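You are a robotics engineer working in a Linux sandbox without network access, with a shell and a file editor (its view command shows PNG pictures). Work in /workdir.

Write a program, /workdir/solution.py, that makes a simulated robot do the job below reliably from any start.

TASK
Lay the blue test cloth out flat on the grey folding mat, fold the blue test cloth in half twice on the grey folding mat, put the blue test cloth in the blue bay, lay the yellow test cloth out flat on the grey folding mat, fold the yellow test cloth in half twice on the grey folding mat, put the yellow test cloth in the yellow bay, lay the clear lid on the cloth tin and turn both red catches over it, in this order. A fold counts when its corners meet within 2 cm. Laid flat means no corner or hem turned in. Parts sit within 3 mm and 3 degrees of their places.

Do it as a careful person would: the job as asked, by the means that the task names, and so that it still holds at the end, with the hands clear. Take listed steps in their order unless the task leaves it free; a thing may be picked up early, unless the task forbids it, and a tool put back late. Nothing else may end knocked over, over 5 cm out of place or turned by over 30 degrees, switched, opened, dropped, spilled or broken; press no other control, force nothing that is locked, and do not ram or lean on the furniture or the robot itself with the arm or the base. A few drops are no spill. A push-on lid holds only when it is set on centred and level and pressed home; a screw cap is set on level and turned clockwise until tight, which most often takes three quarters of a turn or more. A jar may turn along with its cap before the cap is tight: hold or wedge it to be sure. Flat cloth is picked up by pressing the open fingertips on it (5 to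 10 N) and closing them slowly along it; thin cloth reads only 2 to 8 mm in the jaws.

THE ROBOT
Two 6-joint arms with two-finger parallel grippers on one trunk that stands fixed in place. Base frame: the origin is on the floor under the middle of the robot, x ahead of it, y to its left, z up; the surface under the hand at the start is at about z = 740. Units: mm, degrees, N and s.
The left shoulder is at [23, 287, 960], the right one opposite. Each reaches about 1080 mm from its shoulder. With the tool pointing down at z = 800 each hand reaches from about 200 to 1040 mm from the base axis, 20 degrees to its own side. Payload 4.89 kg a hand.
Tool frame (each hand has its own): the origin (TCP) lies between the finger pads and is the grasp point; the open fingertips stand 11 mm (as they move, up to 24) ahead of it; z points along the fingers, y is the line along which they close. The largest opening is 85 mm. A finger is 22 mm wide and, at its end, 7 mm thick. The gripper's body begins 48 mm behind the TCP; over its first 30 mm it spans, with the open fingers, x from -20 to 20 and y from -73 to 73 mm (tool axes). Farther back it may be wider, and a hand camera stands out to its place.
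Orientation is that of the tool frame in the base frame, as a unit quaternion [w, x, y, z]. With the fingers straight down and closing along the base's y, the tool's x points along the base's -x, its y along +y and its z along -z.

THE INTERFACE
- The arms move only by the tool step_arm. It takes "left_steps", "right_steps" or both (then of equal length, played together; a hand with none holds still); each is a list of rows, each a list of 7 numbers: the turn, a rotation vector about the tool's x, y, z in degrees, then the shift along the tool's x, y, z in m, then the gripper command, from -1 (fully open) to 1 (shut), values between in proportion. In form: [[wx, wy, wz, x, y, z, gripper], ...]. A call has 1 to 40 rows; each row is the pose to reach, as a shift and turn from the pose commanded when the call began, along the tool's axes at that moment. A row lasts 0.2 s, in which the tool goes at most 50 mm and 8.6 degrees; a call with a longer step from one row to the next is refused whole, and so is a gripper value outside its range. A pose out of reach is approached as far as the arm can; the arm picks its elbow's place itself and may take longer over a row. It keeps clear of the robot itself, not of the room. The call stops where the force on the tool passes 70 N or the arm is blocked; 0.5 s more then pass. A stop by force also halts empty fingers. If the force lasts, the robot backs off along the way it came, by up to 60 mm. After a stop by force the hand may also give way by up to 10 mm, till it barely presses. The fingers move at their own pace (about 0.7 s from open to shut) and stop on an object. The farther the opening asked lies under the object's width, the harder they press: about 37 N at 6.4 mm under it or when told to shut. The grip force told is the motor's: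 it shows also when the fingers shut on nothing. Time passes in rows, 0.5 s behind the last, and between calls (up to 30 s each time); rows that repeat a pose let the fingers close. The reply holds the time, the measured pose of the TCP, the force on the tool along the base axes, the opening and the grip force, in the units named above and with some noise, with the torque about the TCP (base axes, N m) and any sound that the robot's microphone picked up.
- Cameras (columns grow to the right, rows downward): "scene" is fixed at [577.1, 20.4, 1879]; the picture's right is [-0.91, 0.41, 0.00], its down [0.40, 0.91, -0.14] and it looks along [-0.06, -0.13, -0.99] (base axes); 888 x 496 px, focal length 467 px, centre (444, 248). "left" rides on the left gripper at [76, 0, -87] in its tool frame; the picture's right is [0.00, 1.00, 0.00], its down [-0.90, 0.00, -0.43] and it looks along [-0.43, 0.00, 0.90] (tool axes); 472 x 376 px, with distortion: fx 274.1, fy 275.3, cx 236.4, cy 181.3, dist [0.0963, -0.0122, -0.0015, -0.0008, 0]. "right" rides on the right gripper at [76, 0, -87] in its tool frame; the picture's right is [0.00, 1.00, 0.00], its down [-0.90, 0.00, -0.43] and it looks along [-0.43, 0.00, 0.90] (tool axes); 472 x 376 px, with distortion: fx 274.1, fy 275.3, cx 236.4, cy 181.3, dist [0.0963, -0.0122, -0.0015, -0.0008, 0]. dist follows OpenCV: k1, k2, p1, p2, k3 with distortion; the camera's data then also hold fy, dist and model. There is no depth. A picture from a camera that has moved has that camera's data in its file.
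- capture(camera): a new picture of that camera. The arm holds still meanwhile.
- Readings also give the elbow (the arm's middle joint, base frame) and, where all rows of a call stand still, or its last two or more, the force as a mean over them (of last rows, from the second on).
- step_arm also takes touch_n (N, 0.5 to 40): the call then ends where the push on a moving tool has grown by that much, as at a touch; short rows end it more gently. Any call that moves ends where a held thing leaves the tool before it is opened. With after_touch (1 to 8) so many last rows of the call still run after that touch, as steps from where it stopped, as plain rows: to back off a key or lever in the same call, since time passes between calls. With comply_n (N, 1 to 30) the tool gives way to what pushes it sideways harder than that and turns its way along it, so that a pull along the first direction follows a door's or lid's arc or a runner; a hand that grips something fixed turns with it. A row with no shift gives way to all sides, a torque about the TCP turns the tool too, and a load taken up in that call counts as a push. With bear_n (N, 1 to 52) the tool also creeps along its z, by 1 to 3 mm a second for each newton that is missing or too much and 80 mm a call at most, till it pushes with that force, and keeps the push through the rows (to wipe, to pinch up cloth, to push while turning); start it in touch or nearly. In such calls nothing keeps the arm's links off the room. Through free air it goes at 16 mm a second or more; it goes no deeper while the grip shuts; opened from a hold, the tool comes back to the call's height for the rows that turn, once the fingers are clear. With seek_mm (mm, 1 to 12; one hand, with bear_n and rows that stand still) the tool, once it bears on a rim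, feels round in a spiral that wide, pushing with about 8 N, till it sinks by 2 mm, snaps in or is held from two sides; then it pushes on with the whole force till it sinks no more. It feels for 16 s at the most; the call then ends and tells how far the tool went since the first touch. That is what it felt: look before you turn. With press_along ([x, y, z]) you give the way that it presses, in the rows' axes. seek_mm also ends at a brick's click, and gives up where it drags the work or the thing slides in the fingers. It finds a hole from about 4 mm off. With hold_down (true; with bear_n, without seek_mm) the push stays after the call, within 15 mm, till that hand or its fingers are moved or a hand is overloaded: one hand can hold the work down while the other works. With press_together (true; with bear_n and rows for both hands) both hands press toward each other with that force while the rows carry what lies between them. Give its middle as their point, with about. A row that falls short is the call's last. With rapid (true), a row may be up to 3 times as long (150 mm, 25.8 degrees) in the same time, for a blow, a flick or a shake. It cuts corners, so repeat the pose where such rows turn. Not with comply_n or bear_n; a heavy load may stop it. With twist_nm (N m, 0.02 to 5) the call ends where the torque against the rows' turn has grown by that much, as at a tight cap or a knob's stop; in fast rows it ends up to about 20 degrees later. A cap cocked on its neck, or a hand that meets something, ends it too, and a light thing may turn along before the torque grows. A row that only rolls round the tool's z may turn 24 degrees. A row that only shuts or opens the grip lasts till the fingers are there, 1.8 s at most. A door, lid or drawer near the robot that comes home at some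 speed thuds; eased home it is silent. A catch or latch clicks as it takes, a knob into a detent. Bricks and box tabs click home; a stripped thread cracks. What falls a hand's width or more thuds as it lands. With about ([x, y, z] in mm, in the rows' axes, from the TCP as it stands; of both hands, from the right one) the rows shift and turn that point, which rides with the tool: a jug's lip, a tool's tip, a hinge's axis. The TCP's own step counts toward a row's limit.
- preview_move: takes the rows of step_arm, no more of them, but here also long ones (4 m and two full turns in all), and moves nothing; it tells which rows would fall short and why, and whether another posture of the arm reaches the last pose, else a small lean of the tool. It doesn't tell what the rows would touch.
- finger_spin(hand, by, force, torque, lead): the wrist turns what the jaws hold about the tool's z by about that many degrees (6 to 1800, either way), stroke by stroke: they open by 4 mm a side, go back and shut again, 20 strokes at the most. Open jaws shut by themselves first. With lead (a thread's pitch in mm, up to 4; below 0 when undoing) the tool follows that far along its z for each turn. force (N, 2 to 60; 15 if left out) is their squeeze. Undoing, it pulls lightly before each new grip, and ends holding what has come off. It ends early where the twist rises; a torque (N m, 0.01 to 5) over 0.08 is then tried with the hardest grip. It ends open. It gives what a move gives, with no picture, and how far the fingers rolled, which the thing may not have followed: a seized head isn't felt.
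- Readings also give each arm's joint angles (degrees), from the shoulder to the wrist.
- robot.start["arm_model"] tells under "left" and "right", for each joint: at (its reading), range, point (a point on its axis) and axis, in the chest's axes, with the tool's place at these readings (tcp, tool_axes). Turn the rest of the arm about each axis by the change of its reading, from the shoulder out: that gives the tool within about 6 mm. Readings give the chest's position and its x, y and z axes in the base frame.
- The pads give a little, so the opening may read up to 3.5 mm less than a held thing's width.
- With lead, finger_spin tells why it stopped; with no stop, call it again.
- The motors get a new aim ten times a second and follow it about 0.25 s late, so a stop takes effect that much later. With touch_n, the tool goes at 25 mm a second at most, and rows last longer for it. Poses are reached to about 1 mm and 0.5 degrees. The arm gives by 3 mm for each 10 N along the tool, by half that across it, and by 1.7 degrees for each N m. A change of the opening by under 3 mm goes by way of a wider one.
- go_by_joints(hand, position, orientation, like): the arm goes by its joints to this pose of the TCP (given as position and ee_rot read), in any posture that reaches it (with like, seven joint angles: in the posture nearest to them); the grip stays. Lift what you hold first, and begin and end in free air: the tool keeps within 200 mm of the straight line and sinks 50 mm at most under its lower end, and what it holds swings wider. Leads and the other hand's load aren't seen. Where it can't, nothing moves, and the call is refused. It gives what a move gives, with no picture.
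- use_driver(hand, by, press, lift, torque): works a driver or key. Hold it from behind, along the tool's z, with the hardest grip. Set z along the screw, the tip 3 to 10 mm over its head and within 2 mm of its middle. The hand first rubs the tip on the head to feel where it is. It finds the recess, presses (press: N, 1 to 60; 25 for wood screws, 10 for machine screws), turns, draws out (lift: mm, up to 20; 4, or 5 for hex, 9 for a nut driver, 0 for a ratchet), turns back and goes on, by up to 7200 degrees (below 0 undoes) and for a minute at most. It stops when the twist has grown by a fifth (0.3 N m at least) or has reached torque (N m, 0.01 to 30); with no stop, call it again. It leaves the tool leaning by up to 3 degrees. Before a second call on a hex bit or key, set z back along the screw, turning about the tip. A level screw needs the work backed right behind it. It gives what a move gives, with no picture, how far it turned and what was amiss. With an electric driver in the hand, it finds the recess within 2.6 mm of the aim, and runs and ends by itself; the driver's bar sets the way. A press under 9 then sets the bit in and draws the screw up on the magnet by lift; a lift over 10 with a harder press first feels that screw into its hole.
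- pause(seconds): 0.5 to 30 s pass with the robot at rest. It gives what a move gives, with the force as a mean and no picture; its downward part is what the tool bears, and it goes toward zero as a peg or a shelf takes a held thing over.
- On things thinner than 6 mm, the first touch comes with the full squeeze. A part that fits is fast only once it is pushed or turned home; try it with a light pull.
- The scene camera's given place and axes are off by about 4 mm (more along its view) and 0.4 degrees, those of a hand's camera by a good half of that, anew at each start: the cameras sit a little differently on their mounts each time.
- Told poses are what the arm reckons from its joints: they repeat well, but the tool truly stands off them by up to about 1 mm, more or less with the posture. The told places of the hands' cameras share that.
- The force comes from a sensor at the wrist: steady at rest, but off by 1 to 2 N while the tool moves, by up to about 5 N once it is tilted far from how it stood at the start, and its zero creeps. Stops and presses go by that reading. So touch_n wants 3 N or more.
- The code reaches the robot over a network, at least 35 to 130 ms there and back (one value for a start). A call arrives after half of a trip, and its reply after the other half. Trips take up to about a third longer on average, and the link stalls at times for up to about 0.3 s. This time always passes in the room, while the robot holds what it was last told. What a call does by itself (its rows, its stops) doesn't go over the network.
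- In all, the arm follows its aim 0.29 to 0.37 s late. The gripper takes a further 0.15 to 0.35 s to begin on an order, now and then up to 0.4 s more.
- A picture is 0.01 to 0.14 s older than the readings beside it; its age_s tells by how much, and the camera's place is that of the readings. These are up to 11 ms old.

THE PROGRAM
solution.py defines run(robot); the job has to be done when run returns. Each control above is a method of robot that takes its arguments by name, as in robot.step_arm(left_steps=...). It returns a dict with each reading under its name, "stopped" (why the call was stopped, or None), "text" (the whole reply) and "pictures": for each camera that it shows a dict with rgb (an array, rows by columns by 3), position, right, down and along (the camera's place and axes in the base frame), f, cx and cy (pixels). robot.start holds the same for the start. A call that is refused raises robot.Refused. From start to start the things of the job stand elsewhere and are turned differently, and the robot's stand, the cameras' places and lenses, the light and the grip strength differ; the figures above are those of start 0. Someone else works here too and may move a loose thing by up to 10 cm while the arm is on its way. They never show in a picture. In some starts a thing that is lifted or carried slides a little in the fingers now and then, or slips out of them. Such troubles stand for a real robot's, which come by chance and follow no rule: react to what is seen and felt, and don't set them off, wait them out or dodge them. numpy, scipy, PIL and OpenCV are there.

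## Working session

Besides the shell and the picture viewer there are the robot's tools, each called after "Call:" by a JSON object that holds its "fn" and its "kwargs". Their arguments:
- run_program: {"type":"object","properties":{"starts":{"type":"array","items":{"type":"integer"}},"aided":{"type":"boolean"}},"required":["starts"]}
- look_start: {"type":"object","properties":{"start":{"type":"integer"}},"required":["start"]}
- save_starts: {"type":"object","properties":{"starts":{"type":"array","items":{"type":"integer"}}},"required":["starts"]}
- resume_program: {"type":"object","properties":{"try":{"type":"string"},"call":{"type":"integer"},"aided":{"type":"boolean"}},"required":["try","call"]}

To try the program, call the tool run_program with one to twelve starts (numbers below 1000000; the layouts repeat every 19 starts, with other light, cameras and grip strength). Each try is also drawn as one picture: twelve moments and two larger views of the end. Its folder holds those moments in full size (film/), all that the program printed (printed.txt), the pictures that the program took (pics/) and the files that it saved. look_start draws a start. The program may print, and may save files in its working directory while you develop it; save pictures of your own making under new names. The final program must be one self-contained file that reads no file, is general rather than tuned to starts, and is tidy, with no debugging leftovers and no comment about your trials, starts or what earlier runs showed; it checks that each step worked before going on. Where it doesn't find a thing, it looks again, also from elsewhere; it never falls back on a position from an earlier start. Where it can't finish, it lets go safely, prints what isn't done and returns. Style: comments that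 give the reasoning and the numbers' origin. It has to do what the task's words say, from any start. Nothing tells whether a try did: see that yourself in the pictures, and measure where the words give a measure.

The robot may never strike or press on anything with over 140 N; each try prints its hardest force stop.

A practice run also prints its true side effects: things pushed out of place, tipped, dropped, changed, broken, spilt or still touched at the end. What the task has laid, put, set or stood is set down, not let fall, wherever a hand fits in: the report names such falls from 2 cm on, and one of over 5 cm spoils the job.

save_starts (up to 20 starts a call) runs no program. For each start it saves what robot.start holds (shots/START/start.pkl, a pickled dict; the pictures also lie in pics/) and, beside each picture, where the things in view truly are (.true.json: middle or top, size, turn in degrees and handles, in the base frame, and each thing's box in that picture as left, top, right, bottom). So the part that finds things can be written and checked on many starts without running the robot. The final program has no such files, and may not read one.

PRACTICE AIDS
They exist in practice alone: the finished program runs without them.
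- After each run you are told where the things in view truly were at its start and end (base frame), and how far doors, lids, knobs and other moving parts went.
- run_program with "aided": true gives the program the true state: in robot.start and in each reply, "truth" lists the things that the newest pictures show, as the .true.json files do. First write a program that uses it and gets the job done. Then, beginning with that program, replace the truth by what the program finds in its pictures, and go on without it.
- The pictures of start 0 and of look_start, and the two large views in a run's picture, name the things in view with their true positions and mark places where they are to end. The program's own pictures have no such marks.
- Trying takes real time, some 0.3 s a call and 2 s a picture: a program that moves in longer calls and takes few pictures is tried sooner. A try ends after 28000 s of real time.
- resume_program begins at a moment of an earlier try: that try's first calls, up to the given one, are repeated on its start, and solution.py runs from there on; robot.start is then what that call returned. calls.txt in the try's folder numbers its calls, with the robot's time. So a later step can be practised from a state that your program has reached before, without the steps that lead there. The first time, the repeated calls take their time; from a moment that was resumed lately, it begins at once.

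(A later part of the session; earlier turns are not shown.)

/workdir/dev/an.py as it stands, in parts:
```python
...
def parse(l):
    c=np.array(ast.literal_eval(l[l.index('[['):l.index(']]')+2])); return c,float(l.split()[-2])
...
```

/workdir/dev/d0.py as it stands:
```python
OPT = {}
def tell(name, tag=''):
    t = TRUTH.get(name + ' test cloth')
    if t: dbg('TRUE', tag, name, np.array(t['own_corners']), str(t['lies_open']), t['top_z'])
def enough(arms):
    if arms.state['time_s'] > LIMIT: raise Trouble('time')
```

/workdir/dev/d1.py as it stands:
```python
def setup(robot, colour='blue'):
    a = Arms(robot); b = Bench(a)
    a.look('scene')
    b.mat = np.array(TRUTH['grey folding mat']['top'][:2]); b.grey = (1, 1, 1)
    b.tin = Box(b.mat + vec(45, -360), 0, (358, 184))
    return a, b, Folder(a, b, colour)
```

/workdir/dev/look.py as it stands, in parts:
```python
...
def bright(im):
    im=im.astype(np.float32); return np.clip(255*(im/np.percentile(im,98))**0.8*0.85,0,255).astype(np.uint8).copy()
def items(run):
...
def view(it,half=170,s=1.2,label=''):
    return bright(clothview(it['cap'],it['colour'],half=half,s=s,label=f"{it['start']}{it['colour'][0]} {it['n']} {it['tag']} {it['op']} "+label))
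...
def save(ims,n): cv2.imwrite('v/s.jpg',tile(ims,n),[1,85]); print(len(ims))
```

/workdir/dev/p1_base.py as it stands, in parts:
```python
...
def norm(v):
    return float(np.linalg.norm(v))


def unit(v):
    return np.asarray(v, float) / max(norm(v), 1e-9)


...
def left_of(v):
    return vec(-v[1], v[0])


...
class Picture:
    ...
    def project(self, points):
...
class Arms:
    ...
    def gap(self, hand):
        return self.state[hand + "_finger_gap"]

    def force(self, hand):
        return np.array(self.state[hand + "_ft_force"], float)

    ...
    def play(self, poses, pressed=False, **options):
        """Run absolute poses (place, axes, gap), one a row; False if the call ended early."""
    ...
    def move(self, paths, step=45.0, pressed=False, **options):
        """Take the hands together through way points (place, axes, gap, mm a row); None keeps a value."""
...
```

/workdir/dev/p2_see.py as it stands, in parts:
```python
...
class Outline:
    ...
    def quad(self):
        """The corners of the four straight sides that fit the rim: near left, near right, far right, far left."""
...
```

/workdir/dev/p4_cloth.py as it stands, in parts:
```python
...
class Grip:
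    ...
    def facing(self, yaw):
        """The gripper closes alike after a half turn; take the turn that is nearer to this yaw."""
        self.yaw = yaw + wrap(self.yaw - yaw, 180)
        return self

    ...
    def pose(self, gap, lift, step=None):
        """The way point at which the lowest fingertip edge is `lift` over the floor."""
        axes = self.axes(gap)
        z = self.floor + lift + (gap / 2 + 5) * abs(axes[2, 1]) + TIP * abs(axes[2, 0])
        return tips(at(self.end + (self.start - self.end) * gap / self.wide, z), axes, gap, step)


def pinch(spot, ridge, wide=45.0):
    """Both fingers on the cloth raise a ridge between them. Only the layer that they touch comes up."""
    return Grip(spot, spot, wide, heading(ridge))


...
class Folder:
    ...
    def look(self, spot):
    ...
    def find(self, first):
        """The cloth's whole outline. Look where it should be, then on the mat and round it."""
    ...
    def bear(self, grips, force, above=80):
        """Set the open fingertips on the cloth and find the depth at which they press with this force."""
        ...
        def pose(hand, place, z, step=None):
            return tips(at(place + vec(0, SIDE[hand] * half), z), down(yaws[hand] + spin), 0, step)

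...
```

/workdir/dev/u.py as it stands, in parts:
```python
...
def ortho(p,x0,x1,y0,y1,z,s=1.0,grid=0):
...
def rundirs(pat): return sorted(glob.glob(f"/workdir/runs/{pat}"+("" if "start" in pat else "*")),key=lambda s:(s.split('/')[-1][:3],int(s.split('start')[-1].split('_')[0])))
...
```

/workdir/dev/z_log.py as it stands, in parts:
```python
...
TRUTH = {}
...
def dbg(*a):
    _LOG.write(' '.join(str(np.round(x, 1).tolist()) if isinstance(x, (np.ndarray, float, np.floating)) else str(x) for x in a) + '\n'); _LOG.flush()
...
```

```bash
cd /workdir/dev; python3 an.py 055 margin taut press1 grab bite4 force4 lay; python3 t24.py 055 margin taut press1 grab bite4 lay
```

```text
107b 30 B>29 B>43 B>43 B>44 B>#44 B>45 B>46 B>45 B>46 B>44 B>47 B>47 B>82 B>95 ~98 q>un_path>.Trouble: the blue cloth does not lie flat t=478
108b 66 B>78 B>97 ~98 q>97 ~99 | z12 F1 8:9/5:8 P b5 w64 F2 149:151 bay 250:251 4.5 0 1 plough 44 4 spin
108y 47 B>94 ~97 q>99 ~100 | z10 F1 2:10/1:2 b6 w38 F2 120:120 REDO
108y B>51 h>95 ~99 q>95 ~99 | z12 F1 2:2/2:9 P b8 w29 F2 18:18 bay 130:130 4.5 0 1 soft 34 7 same t=661
109b 48 h>52 B>95 ~97 q>93 ~100 | z9 F1 4:4/4:5 F2 265:265 REDO
109b B>66 h>97 ~96 q>92 ~97 | z14 F1 2:3/11:17 P b11 !F2 261:261 REDO
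109b B>66 B>80 B>90 ~96 <run_path>.Trouble: time t=552
110b 60 h>99 | z23 F1 1:3/9:15 F2 273:273 F2 273:273 F2 273:273 REDO
110b B>73 h>94 ~99 | z7 F1 4:7/1:2 P b6 w40 F2 15:15 bay 216:217 4.5 -3 1 soft 34 7 spin
110y 55 h>77 <run_path>.Trouble: time t=525
112b 61 B>67 B>92 ~95 q>97 ~98 q>99 ~97 q>97 ~99 | z1 F1 4:4/8:8 P F2 275:275 P b12 w40 F2 13:13 bay 142:143 4.5 0 1 soft 34 4 same
112y 67 B>77 h>92 ~99 | z11 F1 7:17/3:4 b6 w0 F2 146:146 REDO<run_path>.Trouble: time t=627
113b 43 B>56 h>96 ~98 q>98 ~98 | z4 F1 2:2/3:5 P b10 w46 F2 137:139 REDO
113b B>71 h>97 ~98 q>91 ~97 q>98 | z14 F1 8:12/26:26 P b6 (slip)!F2 250:250 REDO
113b B>57 B>85 <run_path>.Trouble: time t=537
114b 57 B>78 B>77 B>84 q>#85 q>95 ~100 | z17 F1 1:5/14:24 b4 (slip)!F2 267:267 REDO
114b B>97 | z7 F1 7:7/3:3 P b6 (slip)!F2 268:268 REDO
114b B>#75 h>93 ~98 | z12 F1 23:27/8:9 b4 (slip)!F2 262:262 REDO<run_path>.Trouble: time t=550
115b 45 B>59 B>94 ~99 | z9 F1 1:4/6:11 F2 269:269 F2 269:269 b6 w25 F2 25:26 bay 22:27 4.5 -3 0 soft 34 4 same
115y 46 B>39 B>97 ~98 | z10 F1 2:2/6:6 b6 w41 F2 14:14 bay 129:129 4.5 -3 0 plough 34 4 same t=538
116b 53 B>72 B>(stop)96 ~97 q>95 ~100 q>94 ~100 | z15 F1 2:2/5:11 b6 w36 (reach)(reach)F2 12:14 bay 146:147 4.5 0 0 plough 44 4 same
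116y 43 B>45 B>!44 B>47 B>50 B>52 B>91 ~94 q>96 ~100 | z1 F1 4:4/32:32 F2 268:268 F2 268:268 F2 268:268 REDO<run_path>.Trouble: time t=690
117b 38 B>82 B>95 ~98 | z11 F1 5:9/1:1 P b4 w78 F2 39:47 bay 41:52 4.5 -3 1 plough 44 4 same
117y 39 B>!38 B>82 B>93 ~96 q>96 ~99 | z15 F1 3:4/17:20 P F2 271:271 P b6 #F2 256:256 REDO<run_path>.Trouble: time t=535
118b 52 B>95 ~99 | z9 F1 1:6/10:11 P b8 w30 F2 12:14 bay 108:113 4.5 0 1 plough 44 7 spin
118y 29 62 B>71 B>79 B>80 B>80 B>80 B>78 B>79 B>81 h>#83 h>94 ~99 | z9 F1 21:21/5:5 P b8 w41 F2 22:22 bay 130:131 5.5 0 1 soft 34 7 same t=656
119b 52 B>67 h>93 ~98 | z24 F1 5:13/10:24 b6 (slip)!F2 265:265 REDO
119b B>68 B>71 B>73 B>73 B>74 h>74 h>95 ~100 | z4 F1 1:1/17:20 P F2 265:265 P b6 w79 F2 21:21 bay 126:129 5.5 -3 1 plough 44 7 same<run_path>.Trouble: time t=577
108b 4.5 0 1 plough 44 spin F1 n(5,-6,4) f(3,4,6) -> n(6,-8,4) f(2,4,4)
       hang   (-54,-28,1)    (-8,22,29)     (30,-40,12)    (30,46,29)    
       fold2  (18,-18,1)     (-26,35,8)     (24,-80,1)     (-15,64,21)   
       bay    (29,104,1)     (-16,49,28)    (-41,-8,49)    (27,-146,18)  
108y 5.5 -3 0 plough 44 spin F1 n(1,-2,10) f(-1,1,1) -> n(2,-4,9) f(-4,-3,1)
       hang   (-13,-32,2)    (-34,40,29)    (60,-50,6)     (-13,42,27)   
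       fold2  (-29,-51,2)    (27,51,11)     (-21,-56,1)    (24,55,1)     
108y 4.5 0 1 soft 34 same F1 n(2,-1,0) f(1,-2,9) -> n(-2,0,-1) f(-1,-4,9)
       hang   (-6,0,32)      (-2,5,23)      (-4,2,25)      (12,-8,28)    
       fold2  (-2,2,2)       (-0,8,1)       (-4,-0,2)      (6,-10,1)     
       bay    (-24,46,5)     (-25,64,11)    (13,-59,3)     (37,-50,7)    
110b 4.5 -3 1 soft 34 spin F1 n(3,-2,6) f(-1,1,1) -> n(6,-4,6) f(-3,0,1)
       hang   (-14,6,23)     (-14,-6,30)    (10,2,21)      (18,-2,26)    
       fold2  (2,2,1)        (-6,-7,1)      (4,3,3)        (0,2,4)       
       bay    (8,86,-1)      (-31,111,1)    (8,-96,3)      (15,-100,17)  
112b 4.5 0 1 soft 34 same F1 n(4,0,0) f(-7,-3,1) -> n(-3,1,-1) f(-9,-6,1)
       hang   (-9,-3,30)     (-3,3,23)      (4,6,25)       (8,-6,36)     
       fold2  (-7,-2,1)      (2,3,1)        (4,5,2)        (1,-6,4)      
       bay    (-84,-59,5)    (22,14,2)      (30,24,15)     (32,22,15)    
112y 4.5 0 0 soft 34 same F1 n(4,-6,15) f(2,2,3) -> n(6,-10,15) f(-1,2,1)
       hang   (4,-26,7)      (-38,41,26)    (44,-61,10)    (-8,45,26)    
       fold2  (-26,-33,1)    (24,58,12)     (-20,-81,1)    (23,57,1)     
113b 4.5 -3 1 plough 44 spin F1 n(0,-2,1) f(-3,1,4) -> n(2,-4,1) f(-8,0,4)
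       hang   (-53,-26,1)    (3,30,32)      (17,-44,1)     (33,42,29)    
       fold2  (24,-32,1)     (-29,40,14)    (29,-68,1)     (-23,60,23)   
115b 4.5 -3 0 soft 34 same F1 n(-1,1,4) f(-5,-3,9) -> n(0,0,5) f(-7,-6,9)
       hang   (-8,-1,31)     (-10,-4,32)    (1,7,22)       (18,-3,33)    
       fold2  (4,-1,1)       (-16,2,9)      (8,6,4)        (4,-6,17)     
       bay    (1,-6,2)       (-13,-2,6)     (7,8,11)       (4,0,27)      
115y 4.5 -3 0 plough 34 same F1 n(0,-2,0) f(-6,-2,1) -> n(-1,-1,0) f(-3,-1,0)
       hang   (-15,-7,26)    (-3,9,23)      (9,-7,28)      (8,4,29)      
       fold2  (-3,-4,8)      (-3,7,2)       (4,-5,1)       (2,3,1)       
       bay    (-34,52,3)     (-30,56,3)     (40,-52,6)     (26,-57,8)    
116b 4.5 0 0 plough 44 same F1 n(0,-2,0) f(-3,-4,10) -> n(-1,-1,0) f(-4,-4,9)
       hang   (-7,-2,32)     (-3,4,23)      (-2,0,21)      (11,-4,34)    
       fold2  (-6,2,1)       (4,2,1)        (6,0,1)        (-2,-4,11)    
       bay    (-81,-65,6)    (24,16,13)     (26,20,3)      (31,29,18)    
117b 4.5 -3 1 plough 44 same F1 n(2,5,7) f(1,0,1) -> n(4,3,7) f(-1,-2,0)
       hang   (-40,-22,1)    (-9,12,25)     (22,-14,2)     (27,24,24)    
       fold2  (-9,-18,4)     (1,14,1)       (11,-16,28)    (-3,20,1)     
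       bay    (0,-14,22)     (-7,6,3)       (10,-16,47)    (-3,24,22)    
118b 4.5 0 1 plough 44 spin F1 n(0,1,6) f(-7,-7,5) -> n(2,1,5) f(-8,-8,4)
       hang   (-6,6,26)      (-15,-5,26)    (2,5,23)       (19,-6,38)    
       fold2  (1,4,2)        (-1,-3,1)      (4,5,6)        (-3,-5,12)    
       bay    (10,-26,6)     (-32,73,3)     (12,-26,35)    (11,-22,38)   
118y 5.5 0 1 soft 34 same F1 n(14,-15,0) f(5,-1,0) -> n(12,-13,0) f(9,2,-1)
       hang   (-19,-4,34)    (4,-3,37)      (6,-5,34)      (10,13,24)    
       fold2  (-4,-2,4)      (8,-6,3)       (0,-4,1)       (-4,12,1)     
       bay    (-38,7,21)     (-23,1,6)      (90,-16,4)     (-30,7,3)     
119b 5.5 -3 1 plough 44 same F1 n(-1,0,1) f(8,15,11) -> n(5,-1,1) f(8,15,2)
       hang   (-14,13,25)    (-34,-0,41)    (16,-2,32)     (33,-10,33)   
       fold2  (4,8,1)        (-10,-6,0)     (0,1,13)       (6,-4,9)      
       bay    (26,21,18)     (-74,-56,3)    (21,17,25)     (28,17,33)    
```

```bash
cd /workdir/dev; cat d1.py; grep -n -B1 -E "^TRUE (fold1|strip|press1|fold2|packet)" /workdir/runs/055_start118/log.txt | cut -c1-170 | head -16
cat > h1.py <<'E'
LIMIT=9999
def cs(c='blue'): return np.array(TRUTH[c + ' test cloth']['own_corners'])
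def run(robot):
    a, b, f = setup(robot)
    o = f.find(f.middle); q = o.quad(); tell('blue', 'fold1')
    rim = (q[0] + q[3]) / 2; inward = left_of(unit(q[0] - q[3]))
    c0 = cs(); i = np.argsort(c0[:, 0]); order = sorted(i[:2], key=lambda k: c0[k, 2]) + sorted(i[2:], key=lambda k: c0[k, 2])
    for W, F, stride, depth in [(60, 12, 6, 20), (60, 24, 6, 20), (60, 40, 6, 20), (85, 24, 5, 20), (60, 24, 3.2, 10), (60, 24, 12, 20)]:
        g = pinch(rim + depth * inward, inward, W).facing(-90)
        f.bear({'right': g}, F, 40)
        a.look('right'); before = cs()
        gs = list(np.arange(W, 19, -stride))
        a.play({'right': [g.pose(l, -g.press)[:2] + (x,) for l, x in zip(gs, gs[1:] + [gs[-1]])] + [g.pose(gs[-1], -g.press)[:3]] * 2}, pressed=True)
        a.look('right'); tell('blue', 'shut')
        dbg('RES', W, F, stride, depth, 'ideal', (W - a.gap('right')) / 2, 'moved', (cs() - before)[order, 0], 'F', a.force('right'))
        back = gs[::-1]
        a.play({'right': [g.pose(l, -g.press)[:2] + (x,) for l, x in zip(back, back[1:] + [back[-1]])] + [g.pose(W, -g.press)[:3]] * 2}, pressed=True)
        a.move({'right': [g.pose(W, 30)]}, pressed=True)
        a.look('right'); dbg('BACK', (cs() - c0)[order, :2])
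E
```

```text
def setup(robot, colour='blue'):
    a = Arms(robot); b = Bench(a)
    a.look('scene')
    b.mat = np.array(TRUTH['grey folding mat']['top'][:2]); b.grey = (1, 1, 1)
    b.tin = Box(b.mat + vec(45, -360), 0, (358, 184))
    return a, b, Folder(a, b, colour)
74-[52 245s t=None] capture  {'camera': 'right'}
75:TRUE fold1 blue [[399.0, -31.0, 751.0], [399.0, -32.0, 745.0], [672.0, -31.0, 747.0], [665.0, -38.0, 752.0]] 0.52 753.0
--
78-[54 249s t=None] capture  {'camera': 'right'}
79:TRUE strip blue [[399.0, -31.0, 751.0], [399.0, -32.0, 745.0], [672.0, -31.0, 747.0], [665.0, -38.0, 752.0]] 0.52 753.0
--
83-[58 276s t=None] capture  {'camera': 'right'}
84:TRUE press1 blue [[399.0, -31.0, 751.0], [399.0, -32.0, 745.0], [672.0, -31.0, 747.0], [665.0, -38.0, 752.0]] 0.52 753.0
--
123-[81 421s t=None] capture  {'camera': 'right'}
124:TRUE fold2 blue [[594.0, -149.0, 743.0], [596.0, -142.0, 744.0], [599.0, -141.0, 748.0], [592.0, -151.0, 754.0]] 0.26 772.0
--
127-[83 426s t=None] capture  {'camera': 'right'}
128:TRUE packet blue [[594.0, -149.0, 743.0], [596.0, -142.0, 744.0], [599.0, -141.0, 748.0], [592.0, -151.0, 754.0]] 0.26 772.0
--
382-[232 1578s t=None] capture  {'camera': 'right'}
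```

```bash
cd /workdir/dev; sed -i "s/^def setup(robot, colour='blue'):/def cs(c='blue'): return np.array(TRUTH[c + ' test cloth']['own_corners'])\ndef setup(robot, colour='blue'):/" d1.py; ./mk.sh p1_base.py p2_see.py p3_bench.py p4_cloth.py d0.py d1.py h1.py
```

```text
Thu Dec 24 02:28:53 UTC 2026
```

Call:
{"fn": "resume_program", "kwargs": {"try": "055_start118", "call": 52, "aided": true}}

```text
start 118: the program ran to its end; ended at 218 s after 51 calls; force stops 0; side effects: none; picture: runs/056_start118/film.png
truly, at the start (base frame, mm): blue test cloth middle [859.0, 57.0, 754.0], its own corners [[763.0, 61.0, 741.0], [733.0, 14.0, 741.0], [908.0, -65.0, 764.0], [946.0, 132.0, 745.0]], 40% lying open; grey folding mat top [545.0, -82.0, 742.0], turned -90.0 degrees; blue bay top [500.0, -442.0, 744.0], turned -90.0 degrees; yellow test cloth middle [808.0, -184.0, 759.0], its own corners [[796.0, -154.0, 741.0], [749.0, -231.0, 741.0], [862.0, -292.0, 741.0], [882.0, -133.0, 741.0]], 27% lying open; yellow bay top [680.0, -442.0, 744.0], turned -90.0 degrees; clear tin lid middle [628.0, 296.0, 757.0], turned 103.0 degrees; back turn catch middle [782.0, -438.0, 800.0], turned to 0.0 degrees (shut 0.0, open 90.0); cloth tin middle [590.0, -442.0, 765.0], turned -90.0 degrees; front turn catch middle [398.0, -438.0, 800.0], turned to -0.0 degrees (shut 0.0, open 90.0)
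truly, at the end (base frame, mm): blue test cloth middle [536.0, -86.0, 747.0], its own corners [[487.0, 9.0, 743.0], [400.0, -33.0, 750.0], [672.0, -31.0, 747.0], [605.0, -9.0, 751.0]], 48% lying open; grey folding mat top [545.0, -82.0, 742.0], turned -90.0 degrees; yellow test cloth middle [807.0, -183.0, 758.0], its own corners [[793.0, -152.0, 740.0], [750.0, -231.0, 741.0], [862.0, -292.0, 741.0], [882.0, -133.0, 741.0]], 28% lying open; yellow bay top [680.0, -442.0, 744.0], turned -90.0 degrees; clear tin lid middle [628.0, 296.0, 757.0], turned 103.0 degrees; cloth tin middle [590.0, -442.0, 765.0], turned -90.0 degrees
truly, parts that move: back turn catch turns from 0 (shut) to 90 (open) degrees: 0 at the start, 0 to 0 on the way, 0 at the end; front turn catch turns from 0 (shut) to 90 (open) degrees: -0 at the start, -0 to -0 on the way, -0 at the end
```

```bash
cd /workdir/dev; grep -E "^(RES|BACK|FELT|Trace|.*Error)|STOP" /workdir/runs/056*/log.txt | cut -c1-200
```

```text
FELT 6.8
RES 60 12 6 20 ideal 18.4 moved [2.0, 25.0, 0.0, -20.0] F [-0.2, 0.3, 9.7]
BACK [[1.0, 0.0], [13.0, 11.0], [0.0, 0.0], [-6.0, 4.0]]
FELT 6.9
RES 60 24 6 20 ideal 18.0 moved [0.0, 17.0, 0.0, -19.0] F [-0.6, -1.1, 18.9]
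[18 99s t=146.7] step_arm 1  r:[533.7, -52.8, 785.3] F[0.0, 0.6, 0.3] T[-0.09, -0.01] g60.0/0.0 STOP stopped in row 1 (right hand): the held thing left the tool; the comma
BACK [[1.0, 0.0], [27.0, 20.0], [0.0, 0.0], [-19.0, 11.0]]
FELT 6.3
RES 60 40 6 20 ideal 16.8 moved [0.0, 24.0, 0.0, -25.0] F [-2.4, 0.9, 31.0]
[26 229s t=177.7] step_arm 1  r:[531.7, -53.9, 772.6] F[-0.1, -0.2, -0.2] T[0.05, -0.02] g58.5/0.4 STOP stopped in row 1 (right hand): the held thing left the tool; the comma
BACK [[1.0, -1.0], [55.0, 33.0], [0.0, 0.0], [-49.0, 26.0]]
FELT 6.1
RES 85 24 5 20 ideal 32.5 moved [0.0, 35.0, 0.0, -29.0] F [-1.2, -0.2, 19.0]
[34 285s t=191.2] step_arm 1  r:[533.7, -51.9, 777.2] F[0.0, -0.2, 0.1] T[0.04, -0.01] g85.2/0.1 STOP stopped in row 1 (right hand): the held thing left the tool; the comma
BACK [[1.0, -1.0], [66.0, 35.0], [0.0, 0.0], [-51.0, 26.0]]
FELT 7.2
RES 60 24 3.2 10 ideal 19.4 moved [0.0, 25.0, 0.0, -17.0] F [-1.5, -0.8, 20.9]
[42 346s t=206.6] step_arm 1  r:[533.8, -43.7, 785.3] F[0.1, 0.5, 0.2] T[-0.06, 0.01] g59.2/0.0 STOP stopped in row 1 (right hand): the held thing left the tool; the comma
BACK [[1.0, -1.0], [79.0, 39.0], [0.0, 0.0], [-60.0, 29.0]]
FELT 7.5
RES 60 24 12 20 ideal 17.2 moved [0.0, 20.0, 0.0, -13.0] F [-2.2, -0.1, 20.6]
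[50 384s t=217.5] step_arm 1  r:[532.4, -53.2, 784.0] F[-0.5, 0.2, 0.3] T[-0.01, -0.06] g60.0/0.0 STOP stopped in row 1 (right hand): the held thing left the tool; the comma
BACK [[1.0, -1.0], [88.0, 40.0], [0.0, 0.0], [-60.0, 29.0]]
```

```bash
cd /workdir/dev; cat t20.py; python3 - <<'E'
from look import *
ims=[]
want={'107blue':(2,3,4,5,8,11),'118yellow':(2,3,4,5,7,8),'119blue':(3,4,5,6),'116yellow':(1,3,4,5)}
cnt={}
for it in items('055'):
    k=it['start']+it['colour']
    if k in want and it['tag'].startswith('it'):
        cnt[k]=cnt.get(k,-1)+1
        if cnt[k] in want[k]: ims.append(view(it,200,1.7))
save(ims,5)
E
python3 - <<'E'
from u import rundirs
for d in rundirs('055'):
    s=d.split('start')[1]+': '
    for l in open(d+'/log.txt'):
        w=l.split()
        if not w: continue
        if w[0]=='HEM': s+=f"{float(w[2])-float(w[1]):.0f}{'' if int(w[3])>35 else '?'},"
        if w[0]=='TRUE' and w[1]=='hover': s+='|'
        if w[0]=='TRUE' and w[1]=='fold2': s+=' F2  '
        if w[0]=='BARE': s+=' BARE'
    print(s)
E
```

```text
# usage: t20.py RUN tag [raw|half] [cols]
from look import *
from an import four, pairs
import sys
tags=sys.argv[2].split(','); mode=sys.argv[3] if len(sys.argv)>3 else 'raw'
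ims=[]
for it in items(sys.argv[1]):
    if it['tag'] in tags:
        if mode=='raw': ims.append(cv2.resize(rawview(it),None,fx=.75,fy=.75,interpolation=cv2.INTER_AREA))
        else: ims.append(view(it,int(mode),int(mode)/170,pairs(it['c']) if it['tag']=='fold1' else four(it['c'])))
save(ims,int(sys.argv[4]) if len(sys.argv)>4 else 4)
20
107: 
108: 16?,-21?,|6,6,| BARE F2  14?,-20?,|6,7,| BARE F2  -22?,-22?,|6?,6,|8,8,| BARE F2  
109: 12?,-19?,|-23?,-24?,|-28?,11?,|-34?,-34?,| F2  -18?,-19?,|8,7?,|12,12,| BARE F2  
110: 4?,-20?,|6?,4?,|3?,20?,|4?,19?,| F2  4?,20?,|4?,3?,|4?,3?,|4?,4?,| F2  5?,4?,|4?,4?,|4?,4?,|4?,4?,| F2  -20?,-20?,|5?,6?,|6?,8,| BARE F2  
112: -20?,-20?,|4,-20?,|5?,6?,|7,7?,| F2  7?,7,|17,12,| BARE F2  -20?,-21?,|4?,5,|6,6,| BARE F2  
113: -20?,4?,|4?,6,|10,15,| BARE F2  2?,-20?,|6,6,| BARE F2  
114: 16?,-20?,|6,4,| BARE F2  4,4,|6,7,| BARE F2  -19?,-19?,|4,6,| BARE F2  
115: 12?,14?,|6,4,|6,4?,|6,5?,| F2  6,6?,|6,6?,|6,6?,|6,6?,| F2  7,6?,|6,6,| BARE F2  -21?,16?,|4?,6?,|6,7,| BARE F2  
116: -20?,3?,|6,6,| BARE F2  -20?,-20?,|6,6,|6?,6,|6?,5,| F2  6?,6,|7?,6,|6?,5,|6?,6,| F2  7?,6?,|7?,6,|8?,6,|8?,6,| F2  
117: -22?,-21?,|22?,4?,|5,6,| BARE F2  6?,16?,|2?,3?,|4,5,|4,4?,| F2  4,4?,|5,4?,|6,6,| BARE F2  
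118: 3?,-20?,|6,6?,|8,8,| BARE F2  4?,-22?,|8,6?,|8,8,| BARE F2  
119: -18?,-19?,|8?,6?,|6,6,| BARE F2  -19?,-18?,|-24?,-24?,|9?,-30?,|4?,7,| F2  6,12,| BARE F2  
```

View /workdir/dev/v/s.jpg

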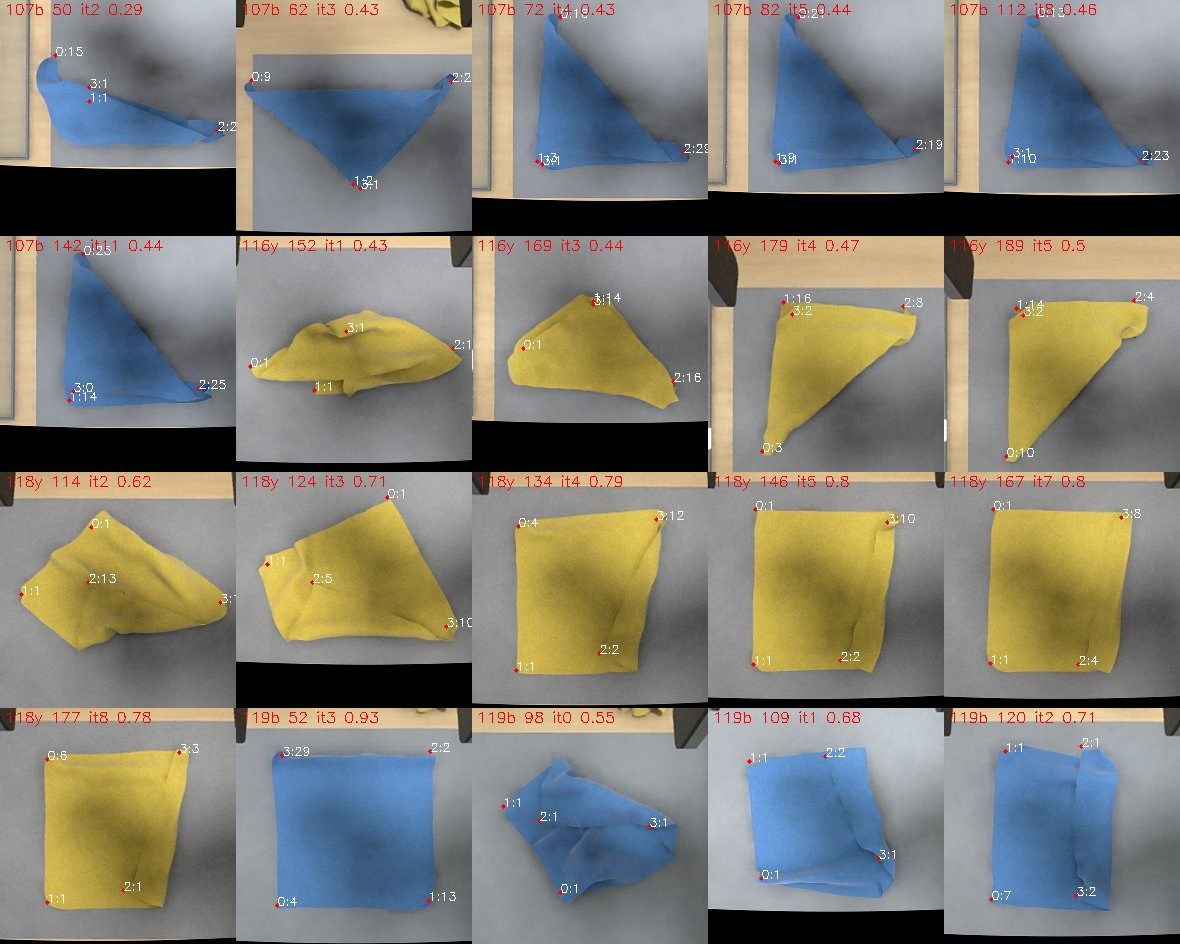

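```bash
cd /workdir/dev; cat > t31.py <<'E'
# zoomed plan views of the strip's two corner pairs from the 'strip' close-up
from look import *
from an import pairs
import sys
ims=[];seen=set()
for it in items(sys.argv[1]):
    if it['tag']!='strip': continue
    c=it['c']; key=(it['start'],it['colour'],tuple(np.round(c[:,0]/12)))
    if (it['start'],it['colour'],it['choice']) in seen: continue
    seen.add((it['start'],it['colour'],it['choice']))
    i=np.argsort(c[:,0])
    for pr in (i[:2],i[2:]):
        m=c[pr].mean(0); d=c[pr[0]]-c[pr[1]]
        im=bright(ortho(it['cap']['pic'],m[0]-45,m[0]+45,m[1]-55,m[1]+35,744,0.75))
        q=project(it['cap']['pic'],c[pr])
        cv2.putText(im,f"{it['start']}{it['colour'][0]} {np.linalg.norm(d[:2]):.0f}:{np.linalg.norm(d):.0f}",(2,12),0,.45,(0,0,255),1); ims.append((np.linalg.norm(d[:2]),im))
ims=[im for _,im in sorted(ims,key=lambda t:-t[0])]
save(ims[:40],10)
E
python3 t31.py 055
```

```text
40
```

View /workdir/dev/v/s.jpg

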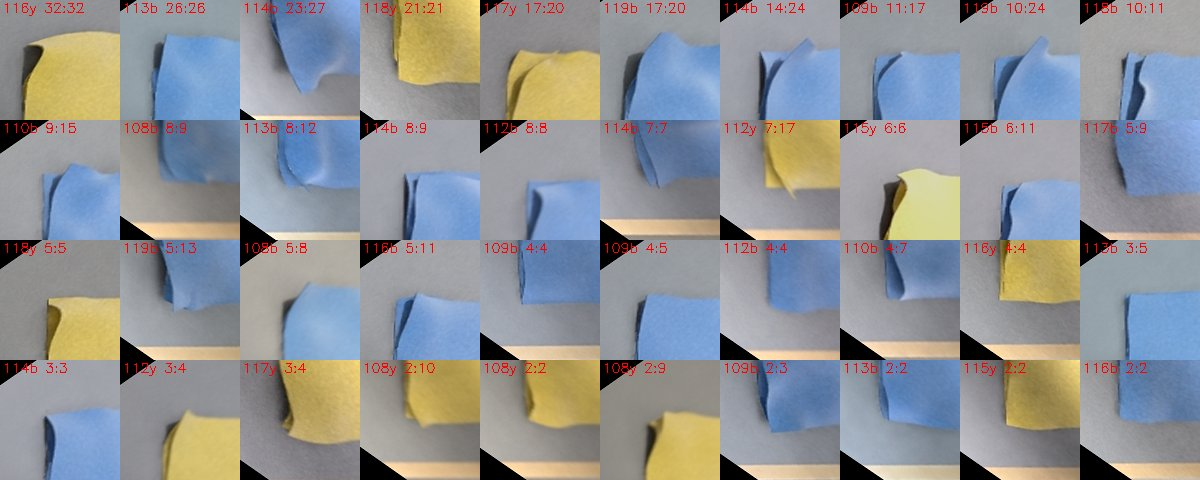

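```bash
cd /workdir/dev; cat > t32.py <<'E'
# flat state before fold 1 against the fold-1 error
from look import *
from an import pairs
import sys
rows=[]
for run in sys.argv[1:]:
  prev=None
  for it in items(run):
    if it['tag']=='fold1' and prev is not None:
        c=prev['c']; f=it['c']
        best=min(([(0,1),(2,3)],[(0,3),(1,2)]),key=lambda p:sum(np.linalg.norm(f[a]-f[b]) for a,b in p))
        for a,b in best:
            e=np.linalg.norm(f[a,:2]-f[b,:2])
            if e>100: continue
            bot,top=(a,b) if c[a,1]<c[b,1] else (b,a)   # the -y half ends underneath
            side=lambda k:[round(np.linalg.norm(c[k,:2]-c[(k+d)%4,:2])) for d in (1,-1)]
            sx=np.sign(f[a,0]-f[:,0].mean())
            ims=[bright(ortho(prev['cap']['pic'],c[k,0]-45,c[k,0]+45,c[k,1]-45,c[k,1]+45,743,0.9)) for k in (bot,top)]
            im=np.vstack(ims); cv2.putText(im,f"{it['start']}{it['colour'][0]} {e:.0f}",(2,12),0,.45,(0,0,255),1)
            rows.append((e,f"{it['start']}{it['colour'][0]} err {e:.0f} flat {prev['tag']} {prev['op']} bot z{c[bot,2]-742:.0f} {side(bot)} top z{c[top,2]-742:.0f} {side(top)} | top-bot out {sx*(f[top,0]-f[bot,0]):.0f} y {f[top,1]-f[bot,1]:.0f} z {f[bot,2]-742:.0f},{f[top,2]-742:.0f}",im))
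    if it['tag'].startswith('it') or it['tag']=='smooth': prev=it
rows.sort(key=lambda r:-r[0])
for r in rows[:26]: print(r[1])
print(len(rows)); save([r[2] for r in rows[:24]],12)
E
python3 t32.py 053 054 055
```

```text
116y err 32 flat smooth 1.0 bot z1 [266, 270] top z1 [275, 266] | top-bot out 22 y 23 z 7,3
101y err 29 flat smooth 0.98 bot z12 [258, 272] top z7 [274, 258] | top-bot out 22 y 19 z 1,6
101y err 28 flat smooth 0.98 bot z4 [273, 256] top z1 [256, 273] | top-bot out -22 y 17 z 2,1
113b err 26 flat it4 0.98 bot z11 [243, 251] top z8 [251, 271] | top-bot out 22 y 13 z 1,8
97b err 25 flat smooth 0.99 bot z1 [270, 266] top z1 [262, 270] | top-bot out 17 y 18 z 12,13
96b err 25 flat smooth 1.0 bot z1 [257, 269] top z1 [262, 257] | top-bot out -22 y -11 z 2,2
114b err 23 flat smooth 0.98 bot z1 [272, 257] top z12 [257, 266] | top-bot out 15 y 18 z 6,19
0y err 21 flat smooth 0.96 bot z4 [262, 272] top z1 [261, 262] | top-bot out -18 y 10 z 1,1
118y err 21 flat smooth 0.99 bot z9 [254, 257] top z1 [257, 270] | top-bot out 14 y 15 z 1,1
97b err 19 flat smooth 0.99 bot z1 [266, 262] top z23 [262, 262] | top-bot out -14 y -13 z 8,24
117y err 17 flat smooth 0.99 bot z1 [252, 270] top z15 [266, 252] | top-bot out -10 y -14 z 6,17
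100y err 17 flat smooth 1.0 bot z1 [275, 268] top z12 [268, 263] | top-bot out -15 y -8 z 5,13
119b err 17 flat smooth 1.0 bot z1 [269, 260] top z4 [260, 276] | top-bot out 8 y 15 z 11,22
2b err 16 flat smooth 1.0 bot z1 [267, 270] top z1 [270, 269] | top-bot out 11 y 12 z 11,4
104b err 16 flat it5 0.97 bot z8 [266, 271] top z20 [261, 266] | top-bot out 7 y 14 z 1,22
0y err 15 flat smooth 0.96 bot z1 [272, 255] top z1 [255, 261] | top-bot out 8 y 13 z 2,1
101y err 15 flat smooth 0.98 bot z2 [273, 273] top z5 [273, 273] | top-bot out 15 y -1 z 1,4
101b err 14 flat it3 0.98 bot z4 [261, 276] top z24 [267, 261] | top-bot out -8 y -12 z 1,23
114b err 14 flat smooth 1.0 bot z11 [263, 271] top z17 [268, 263] | top-bot out -8 y -11 z 1,21
100y err 12 flat it2 0.99 bot z7 [273, 261] top z12 [261, 265] | top-bot out -5 y -11 z 1,12
109b err 11 flat smooth 0.97 bot z1 [272, 261] top z14 [261, 265] | top-bot out -9 y -6 z 1,14
95b err 11 flat smooth 1.0 bot z9 [272, 260] top z1 [260, 270] | top-bot out -8 y -7 z 1,3
119b err 10 flat smooth 0.98 bot z1 [259, 266] top z24 [267, 259] | top-bot out -2 y -10 z 1,23
118b err 10 flat smooth 0.99 bot z1 [264, 274] top z9 [269, 264] | top-bot out -7 y -7 z 5,10
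98y err 9 flat it6 0.98 bot z12 [268, 253] top z4 [253, 275] | top-bot out 3 y 9 z 1,16
110b err 9 flat it2 0.99 bot z1 [259, 273] top z23 [268, 259] | top-bot out -3 y -9 z 1,12
126
24
```

View /workdir/dev/v/s.jpg

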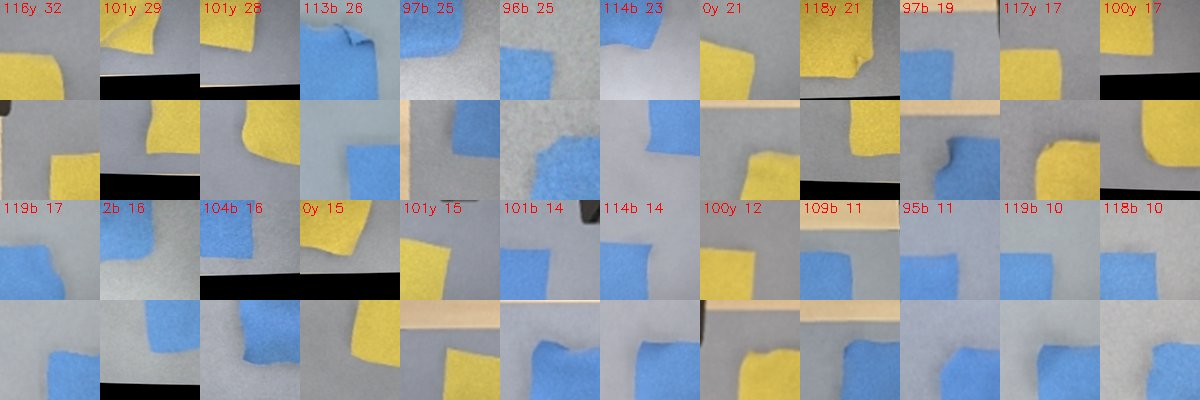

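```bash
cd /workdir/dev; cat > t33.py <<'E'
import sys,re,ast,numpy as np
from u import rundirs
from an import parse
from collections import defaultdict
st=defaultdict(list)
for run in sys.argv[1:]:
  for d in rundirs(run):
    hist={}; kind='fetch'; last=None; pos={}; col=None; phase=''; flaws=''
    for l in open(d+'/log.txt'):
        w=l.split()
        if not w: continue
        if 'step_arm' in l:
            pos={h:np.array(ast.literal_eval(p)) for h,p in re.findall(r' ([lr]):(\[[^\]]*\])',l)}
        if w[0]=='CHOICE': kind=w[1]
        if w[0]=='TRUE':
            c,op=parse(l)
            if w[1]=='fold1' and last is not None:
                f=c; best=min(([(0,1),(2,3)],[(0,3),(1,2)]),key=lambda p:sum(np.linalg.norm(f[a]-f[b]) for a,b in p))
                for a,b in best:
                    if np.linalg.norm(f[a]-f[b])>100: continue
                    bot,top=(a,b) if last[a,1]<last[b,1] else (b,a)
                    sx=np.sign(f[a,0]-f[:,0].mean()); o=(sx*(f[top,0]-f[bot,0])+f[top,1]-f[bot,1])/1.414; e=np.linalg.norm(f[a,:2]-f[b,:2])
                    for k,bad,nm in((bot,o>0,'bot'),(top,o<0,'top')):
                        h=hist.get((w[2],k),'')
                        st[nm,'tip' if 'p' in h or 'f' in h else 'hem' if h else 'none'].append((e if bad else 0,f[k,2]-742,h))
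            col=w[2]; last=c; phase=w[1]; 
            if w[1].startswith('it') or w[1]=='smooth': kind='fetch'
        if w[0]=='GRIP' and last is not None and (phase.startswith('it') or phase=='smooth') and not (kind=='fetch' and len(pos)==2):
            for p in pos.values():
                for k in range(4):
                    if np.linalg.norm(last[k,:2]-p[:2])<62: hist[col,k]=hist.get((col,k),'')+kind[0]
for k,v in sorted(st.items()):
    e=np.array([x[0] for x in v]); z=np.array([x[1] for x in v])
    print(k,len(v),'mean',e.mean().round(1),'>12:',(e>12).sum(),'>19:',(e>19).sum(),'z>12',(z>12).sum(),[(int(x[0]),x[2]) for x in v if x[0]>12])
E
python3 t33.py 053 054 055
```

```text
('bot', 'hem') 11 mean 0.7 >12: 0 >19: 0 z>12 0 []
('bot', 'none') 2 mean 0.0 >12: 0 >19: 0 z>12 0 []
('bot', 'tip') 113 mean 3.5 >12: 11 >19: 6 z>12 1 [(15, 'pphp'), (16, 'fp'), (24, 'pqqq'), (15, 'hpp'), (29, 'fppp'), (15, 'pqhhp'), (25, 'fpqpq'), (23, 'fppqph'), (31, 'pppppq'), (20, 'fppppph'), (17, 'fppph')]
('top', 'hem') 13 mean 6.0 >12: 3 >19: 1 z>12 3 [(20, 'qq'), (12, 'qh'), (14, 'q')]
('top', 'none') 2 mean 2.5 >12: 0 >19: 0 z>12 0 []
('top', 'tip') 111 mean 3.5 >12: 6 >19: 3 z>12 30 [(24, 'fq'), (19, 'pppppp'), (17, 'p'), (27, 'fpp'), (13, 'pq'), (17, 'pq')]
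```

```bash
cd /workdir/dev; cat > t34.py <<'E'
import sys,re,ast,numpy as np
from u import rundirs
from an import parse
rows=[]
for run in sys.argv[1:]:
  for d in rundirs(run):
    for l in open(d+'/log.txt'):
        w=l.split()
        if not w: continue
        if w[0]=='FLAWS': fl=[float(w[1])]+[np.array(ast.literal_eval(x)) for x in re.findall(r'\[[^\]]*\]',l)]
        if w[0]=='TRUE':
            c,op=parse(l)
            if w[1]=='fold1':
                f=c; best=min(([(0,1),(2,3)],[(0,3),(1,2)]),key=lambda p:sum(np.linalg.norm(f[a]-f[b]) for a,b in p))
                e=max(np.linalg.norm(f[a,:2]-f[b,:2]) for a,b in best)
                s=np.linalg.norm(last[:,:2]-np.roll(last[:,:2],1,0),axis=1)
                if e<100: rows.append((e,f"{e:.0f}: {d.split('start')[1]}{w[2][0]} A{fl[0]:.0f} L{fl[1].min():.0f} s{fl[2].max():.1f} c{fl[3].max():.1f} true{s.min():.0f}"))
            last=c
rows.sort(key=lambda r:-r[0])
for i in range(0,len(rows),3): print(' | '.join(r[1].ljust(42) for r in rows[i:i+3]))
E
python3 t34.py 054 055
```

```text
32: 116y A102 L274 s2.9 c11.4 true266      | 29: 101y A98 L266 s6.0 c8.3 true258        | 28: 101y A98 L265 s2.5 c8.7 true256       
26: 113b A99 L264 s4.6 c12.3 true243       | 25: 97b A99 L268 s4.5 c11.8 true262        | 25: 96b A101 L272 s3.0 c15.1 true257      
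23: 114b A99 L269 s3.8 c9.0 true257        | 21: 118y A100 L271 s1.5 c14.0 true254      | 17: 117y A99 L268 s2.0 c8.0 true252       
17: 100y A100 L272 s2.2 c10.4 true261      | 17: 119b A101 L273 s2.7 c13.9 true260      | 16: 104b A98 L265 s3.2 c6.5 true261       
14: 101b A100 L266 s2.3 c7.9 true261       | 14: 114b A100 L272 s1.6 c6.3 true263       | 12: 100y A100 L271 s2.1 c8.6 true261      
11: 109b A99 L268 s2.1 c7.5 true261        | 11: 95b A100 L272 s2.0 c11.6 true260       | 10: 119b A99 L268 s2.9 c12.7 true259      
10: 118b A98 L268 s2.9 c7.1 true264        | 9: 98y A98 L265 s5.6 c12.8 true253         | 9: 110b A99 L271 s2.7 c7.9 true259        
9: 102y A99 L269 s2.6 c9.2 true258         | 9: 98b A100 L268 s2.0 c7.9 true265         | 8: 97b A98 L270 s4.4 c12.9 true252        
8: 102b A100 L271 s3.0 c7.7 true267        | 8: 108b A99 L268 s3.6 c9.9 true254         | 8: 106b A99 L271 s1.5 c4.8 true267        
8: 112b A100 L270 s3.5 c8.8 true266        | 7: 114b A99 L269 s3.6 c8.6 true257         | 7: 96y A100 L272 s2.1 c6.7 true270        
7: 112y A99 L269 s3.3 c7.7 true263         | 6: 95b A100 L273 s2.4 c14.3 true259        | 6: 106b A100 L272 s1.8 c5.2 true265       
6: 115y A100 L269 s2.7 c13.8 true258       | 6: 99b A99 L264 s4.2 c10.0 true254         | 6: 115b A98 L269 s6.3 c15.3 true260       
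5: 99b A98 L268 s3.5 c8.7 true260          | 5: 117b A99 L267 s4.0 c13.7 true256        | 5: 99b A99 L268 s4.6 c8.9 true262         
5: 105y A99 L264 s3.0 c11.7 true248        | 5: 116b A100 L272 s2.6 c11.3 true255       | 4: 95b A101 L269 s1.2 c5.9 true272        
4: 100b A99 L268 s5.3 c8.9 true261         | 4: 109b A100 L272 s2.3 c4.4 true269        | 4: 99b A98 L268 s3.4 c9.4 true259         
4: 110b A101 L273 s2.0 c5.0 true271        | 3: 101y A101 L273 s2.0 c4.5 true273        | 3: 104b A99 L265 s3.8 c9.9 true261        
3: 113b A98 L265 s2.4 c8.6 true252         | 2: 103b A101 L274 s3.0 c6.3 true265        | 2: 108y A99 L271 s2.1 c6.4 true267        
2: 108y A98 L270 s2.4 c6.4 true263         | 1: 105b A100 L269 s5.1 c9.0 true259       
```

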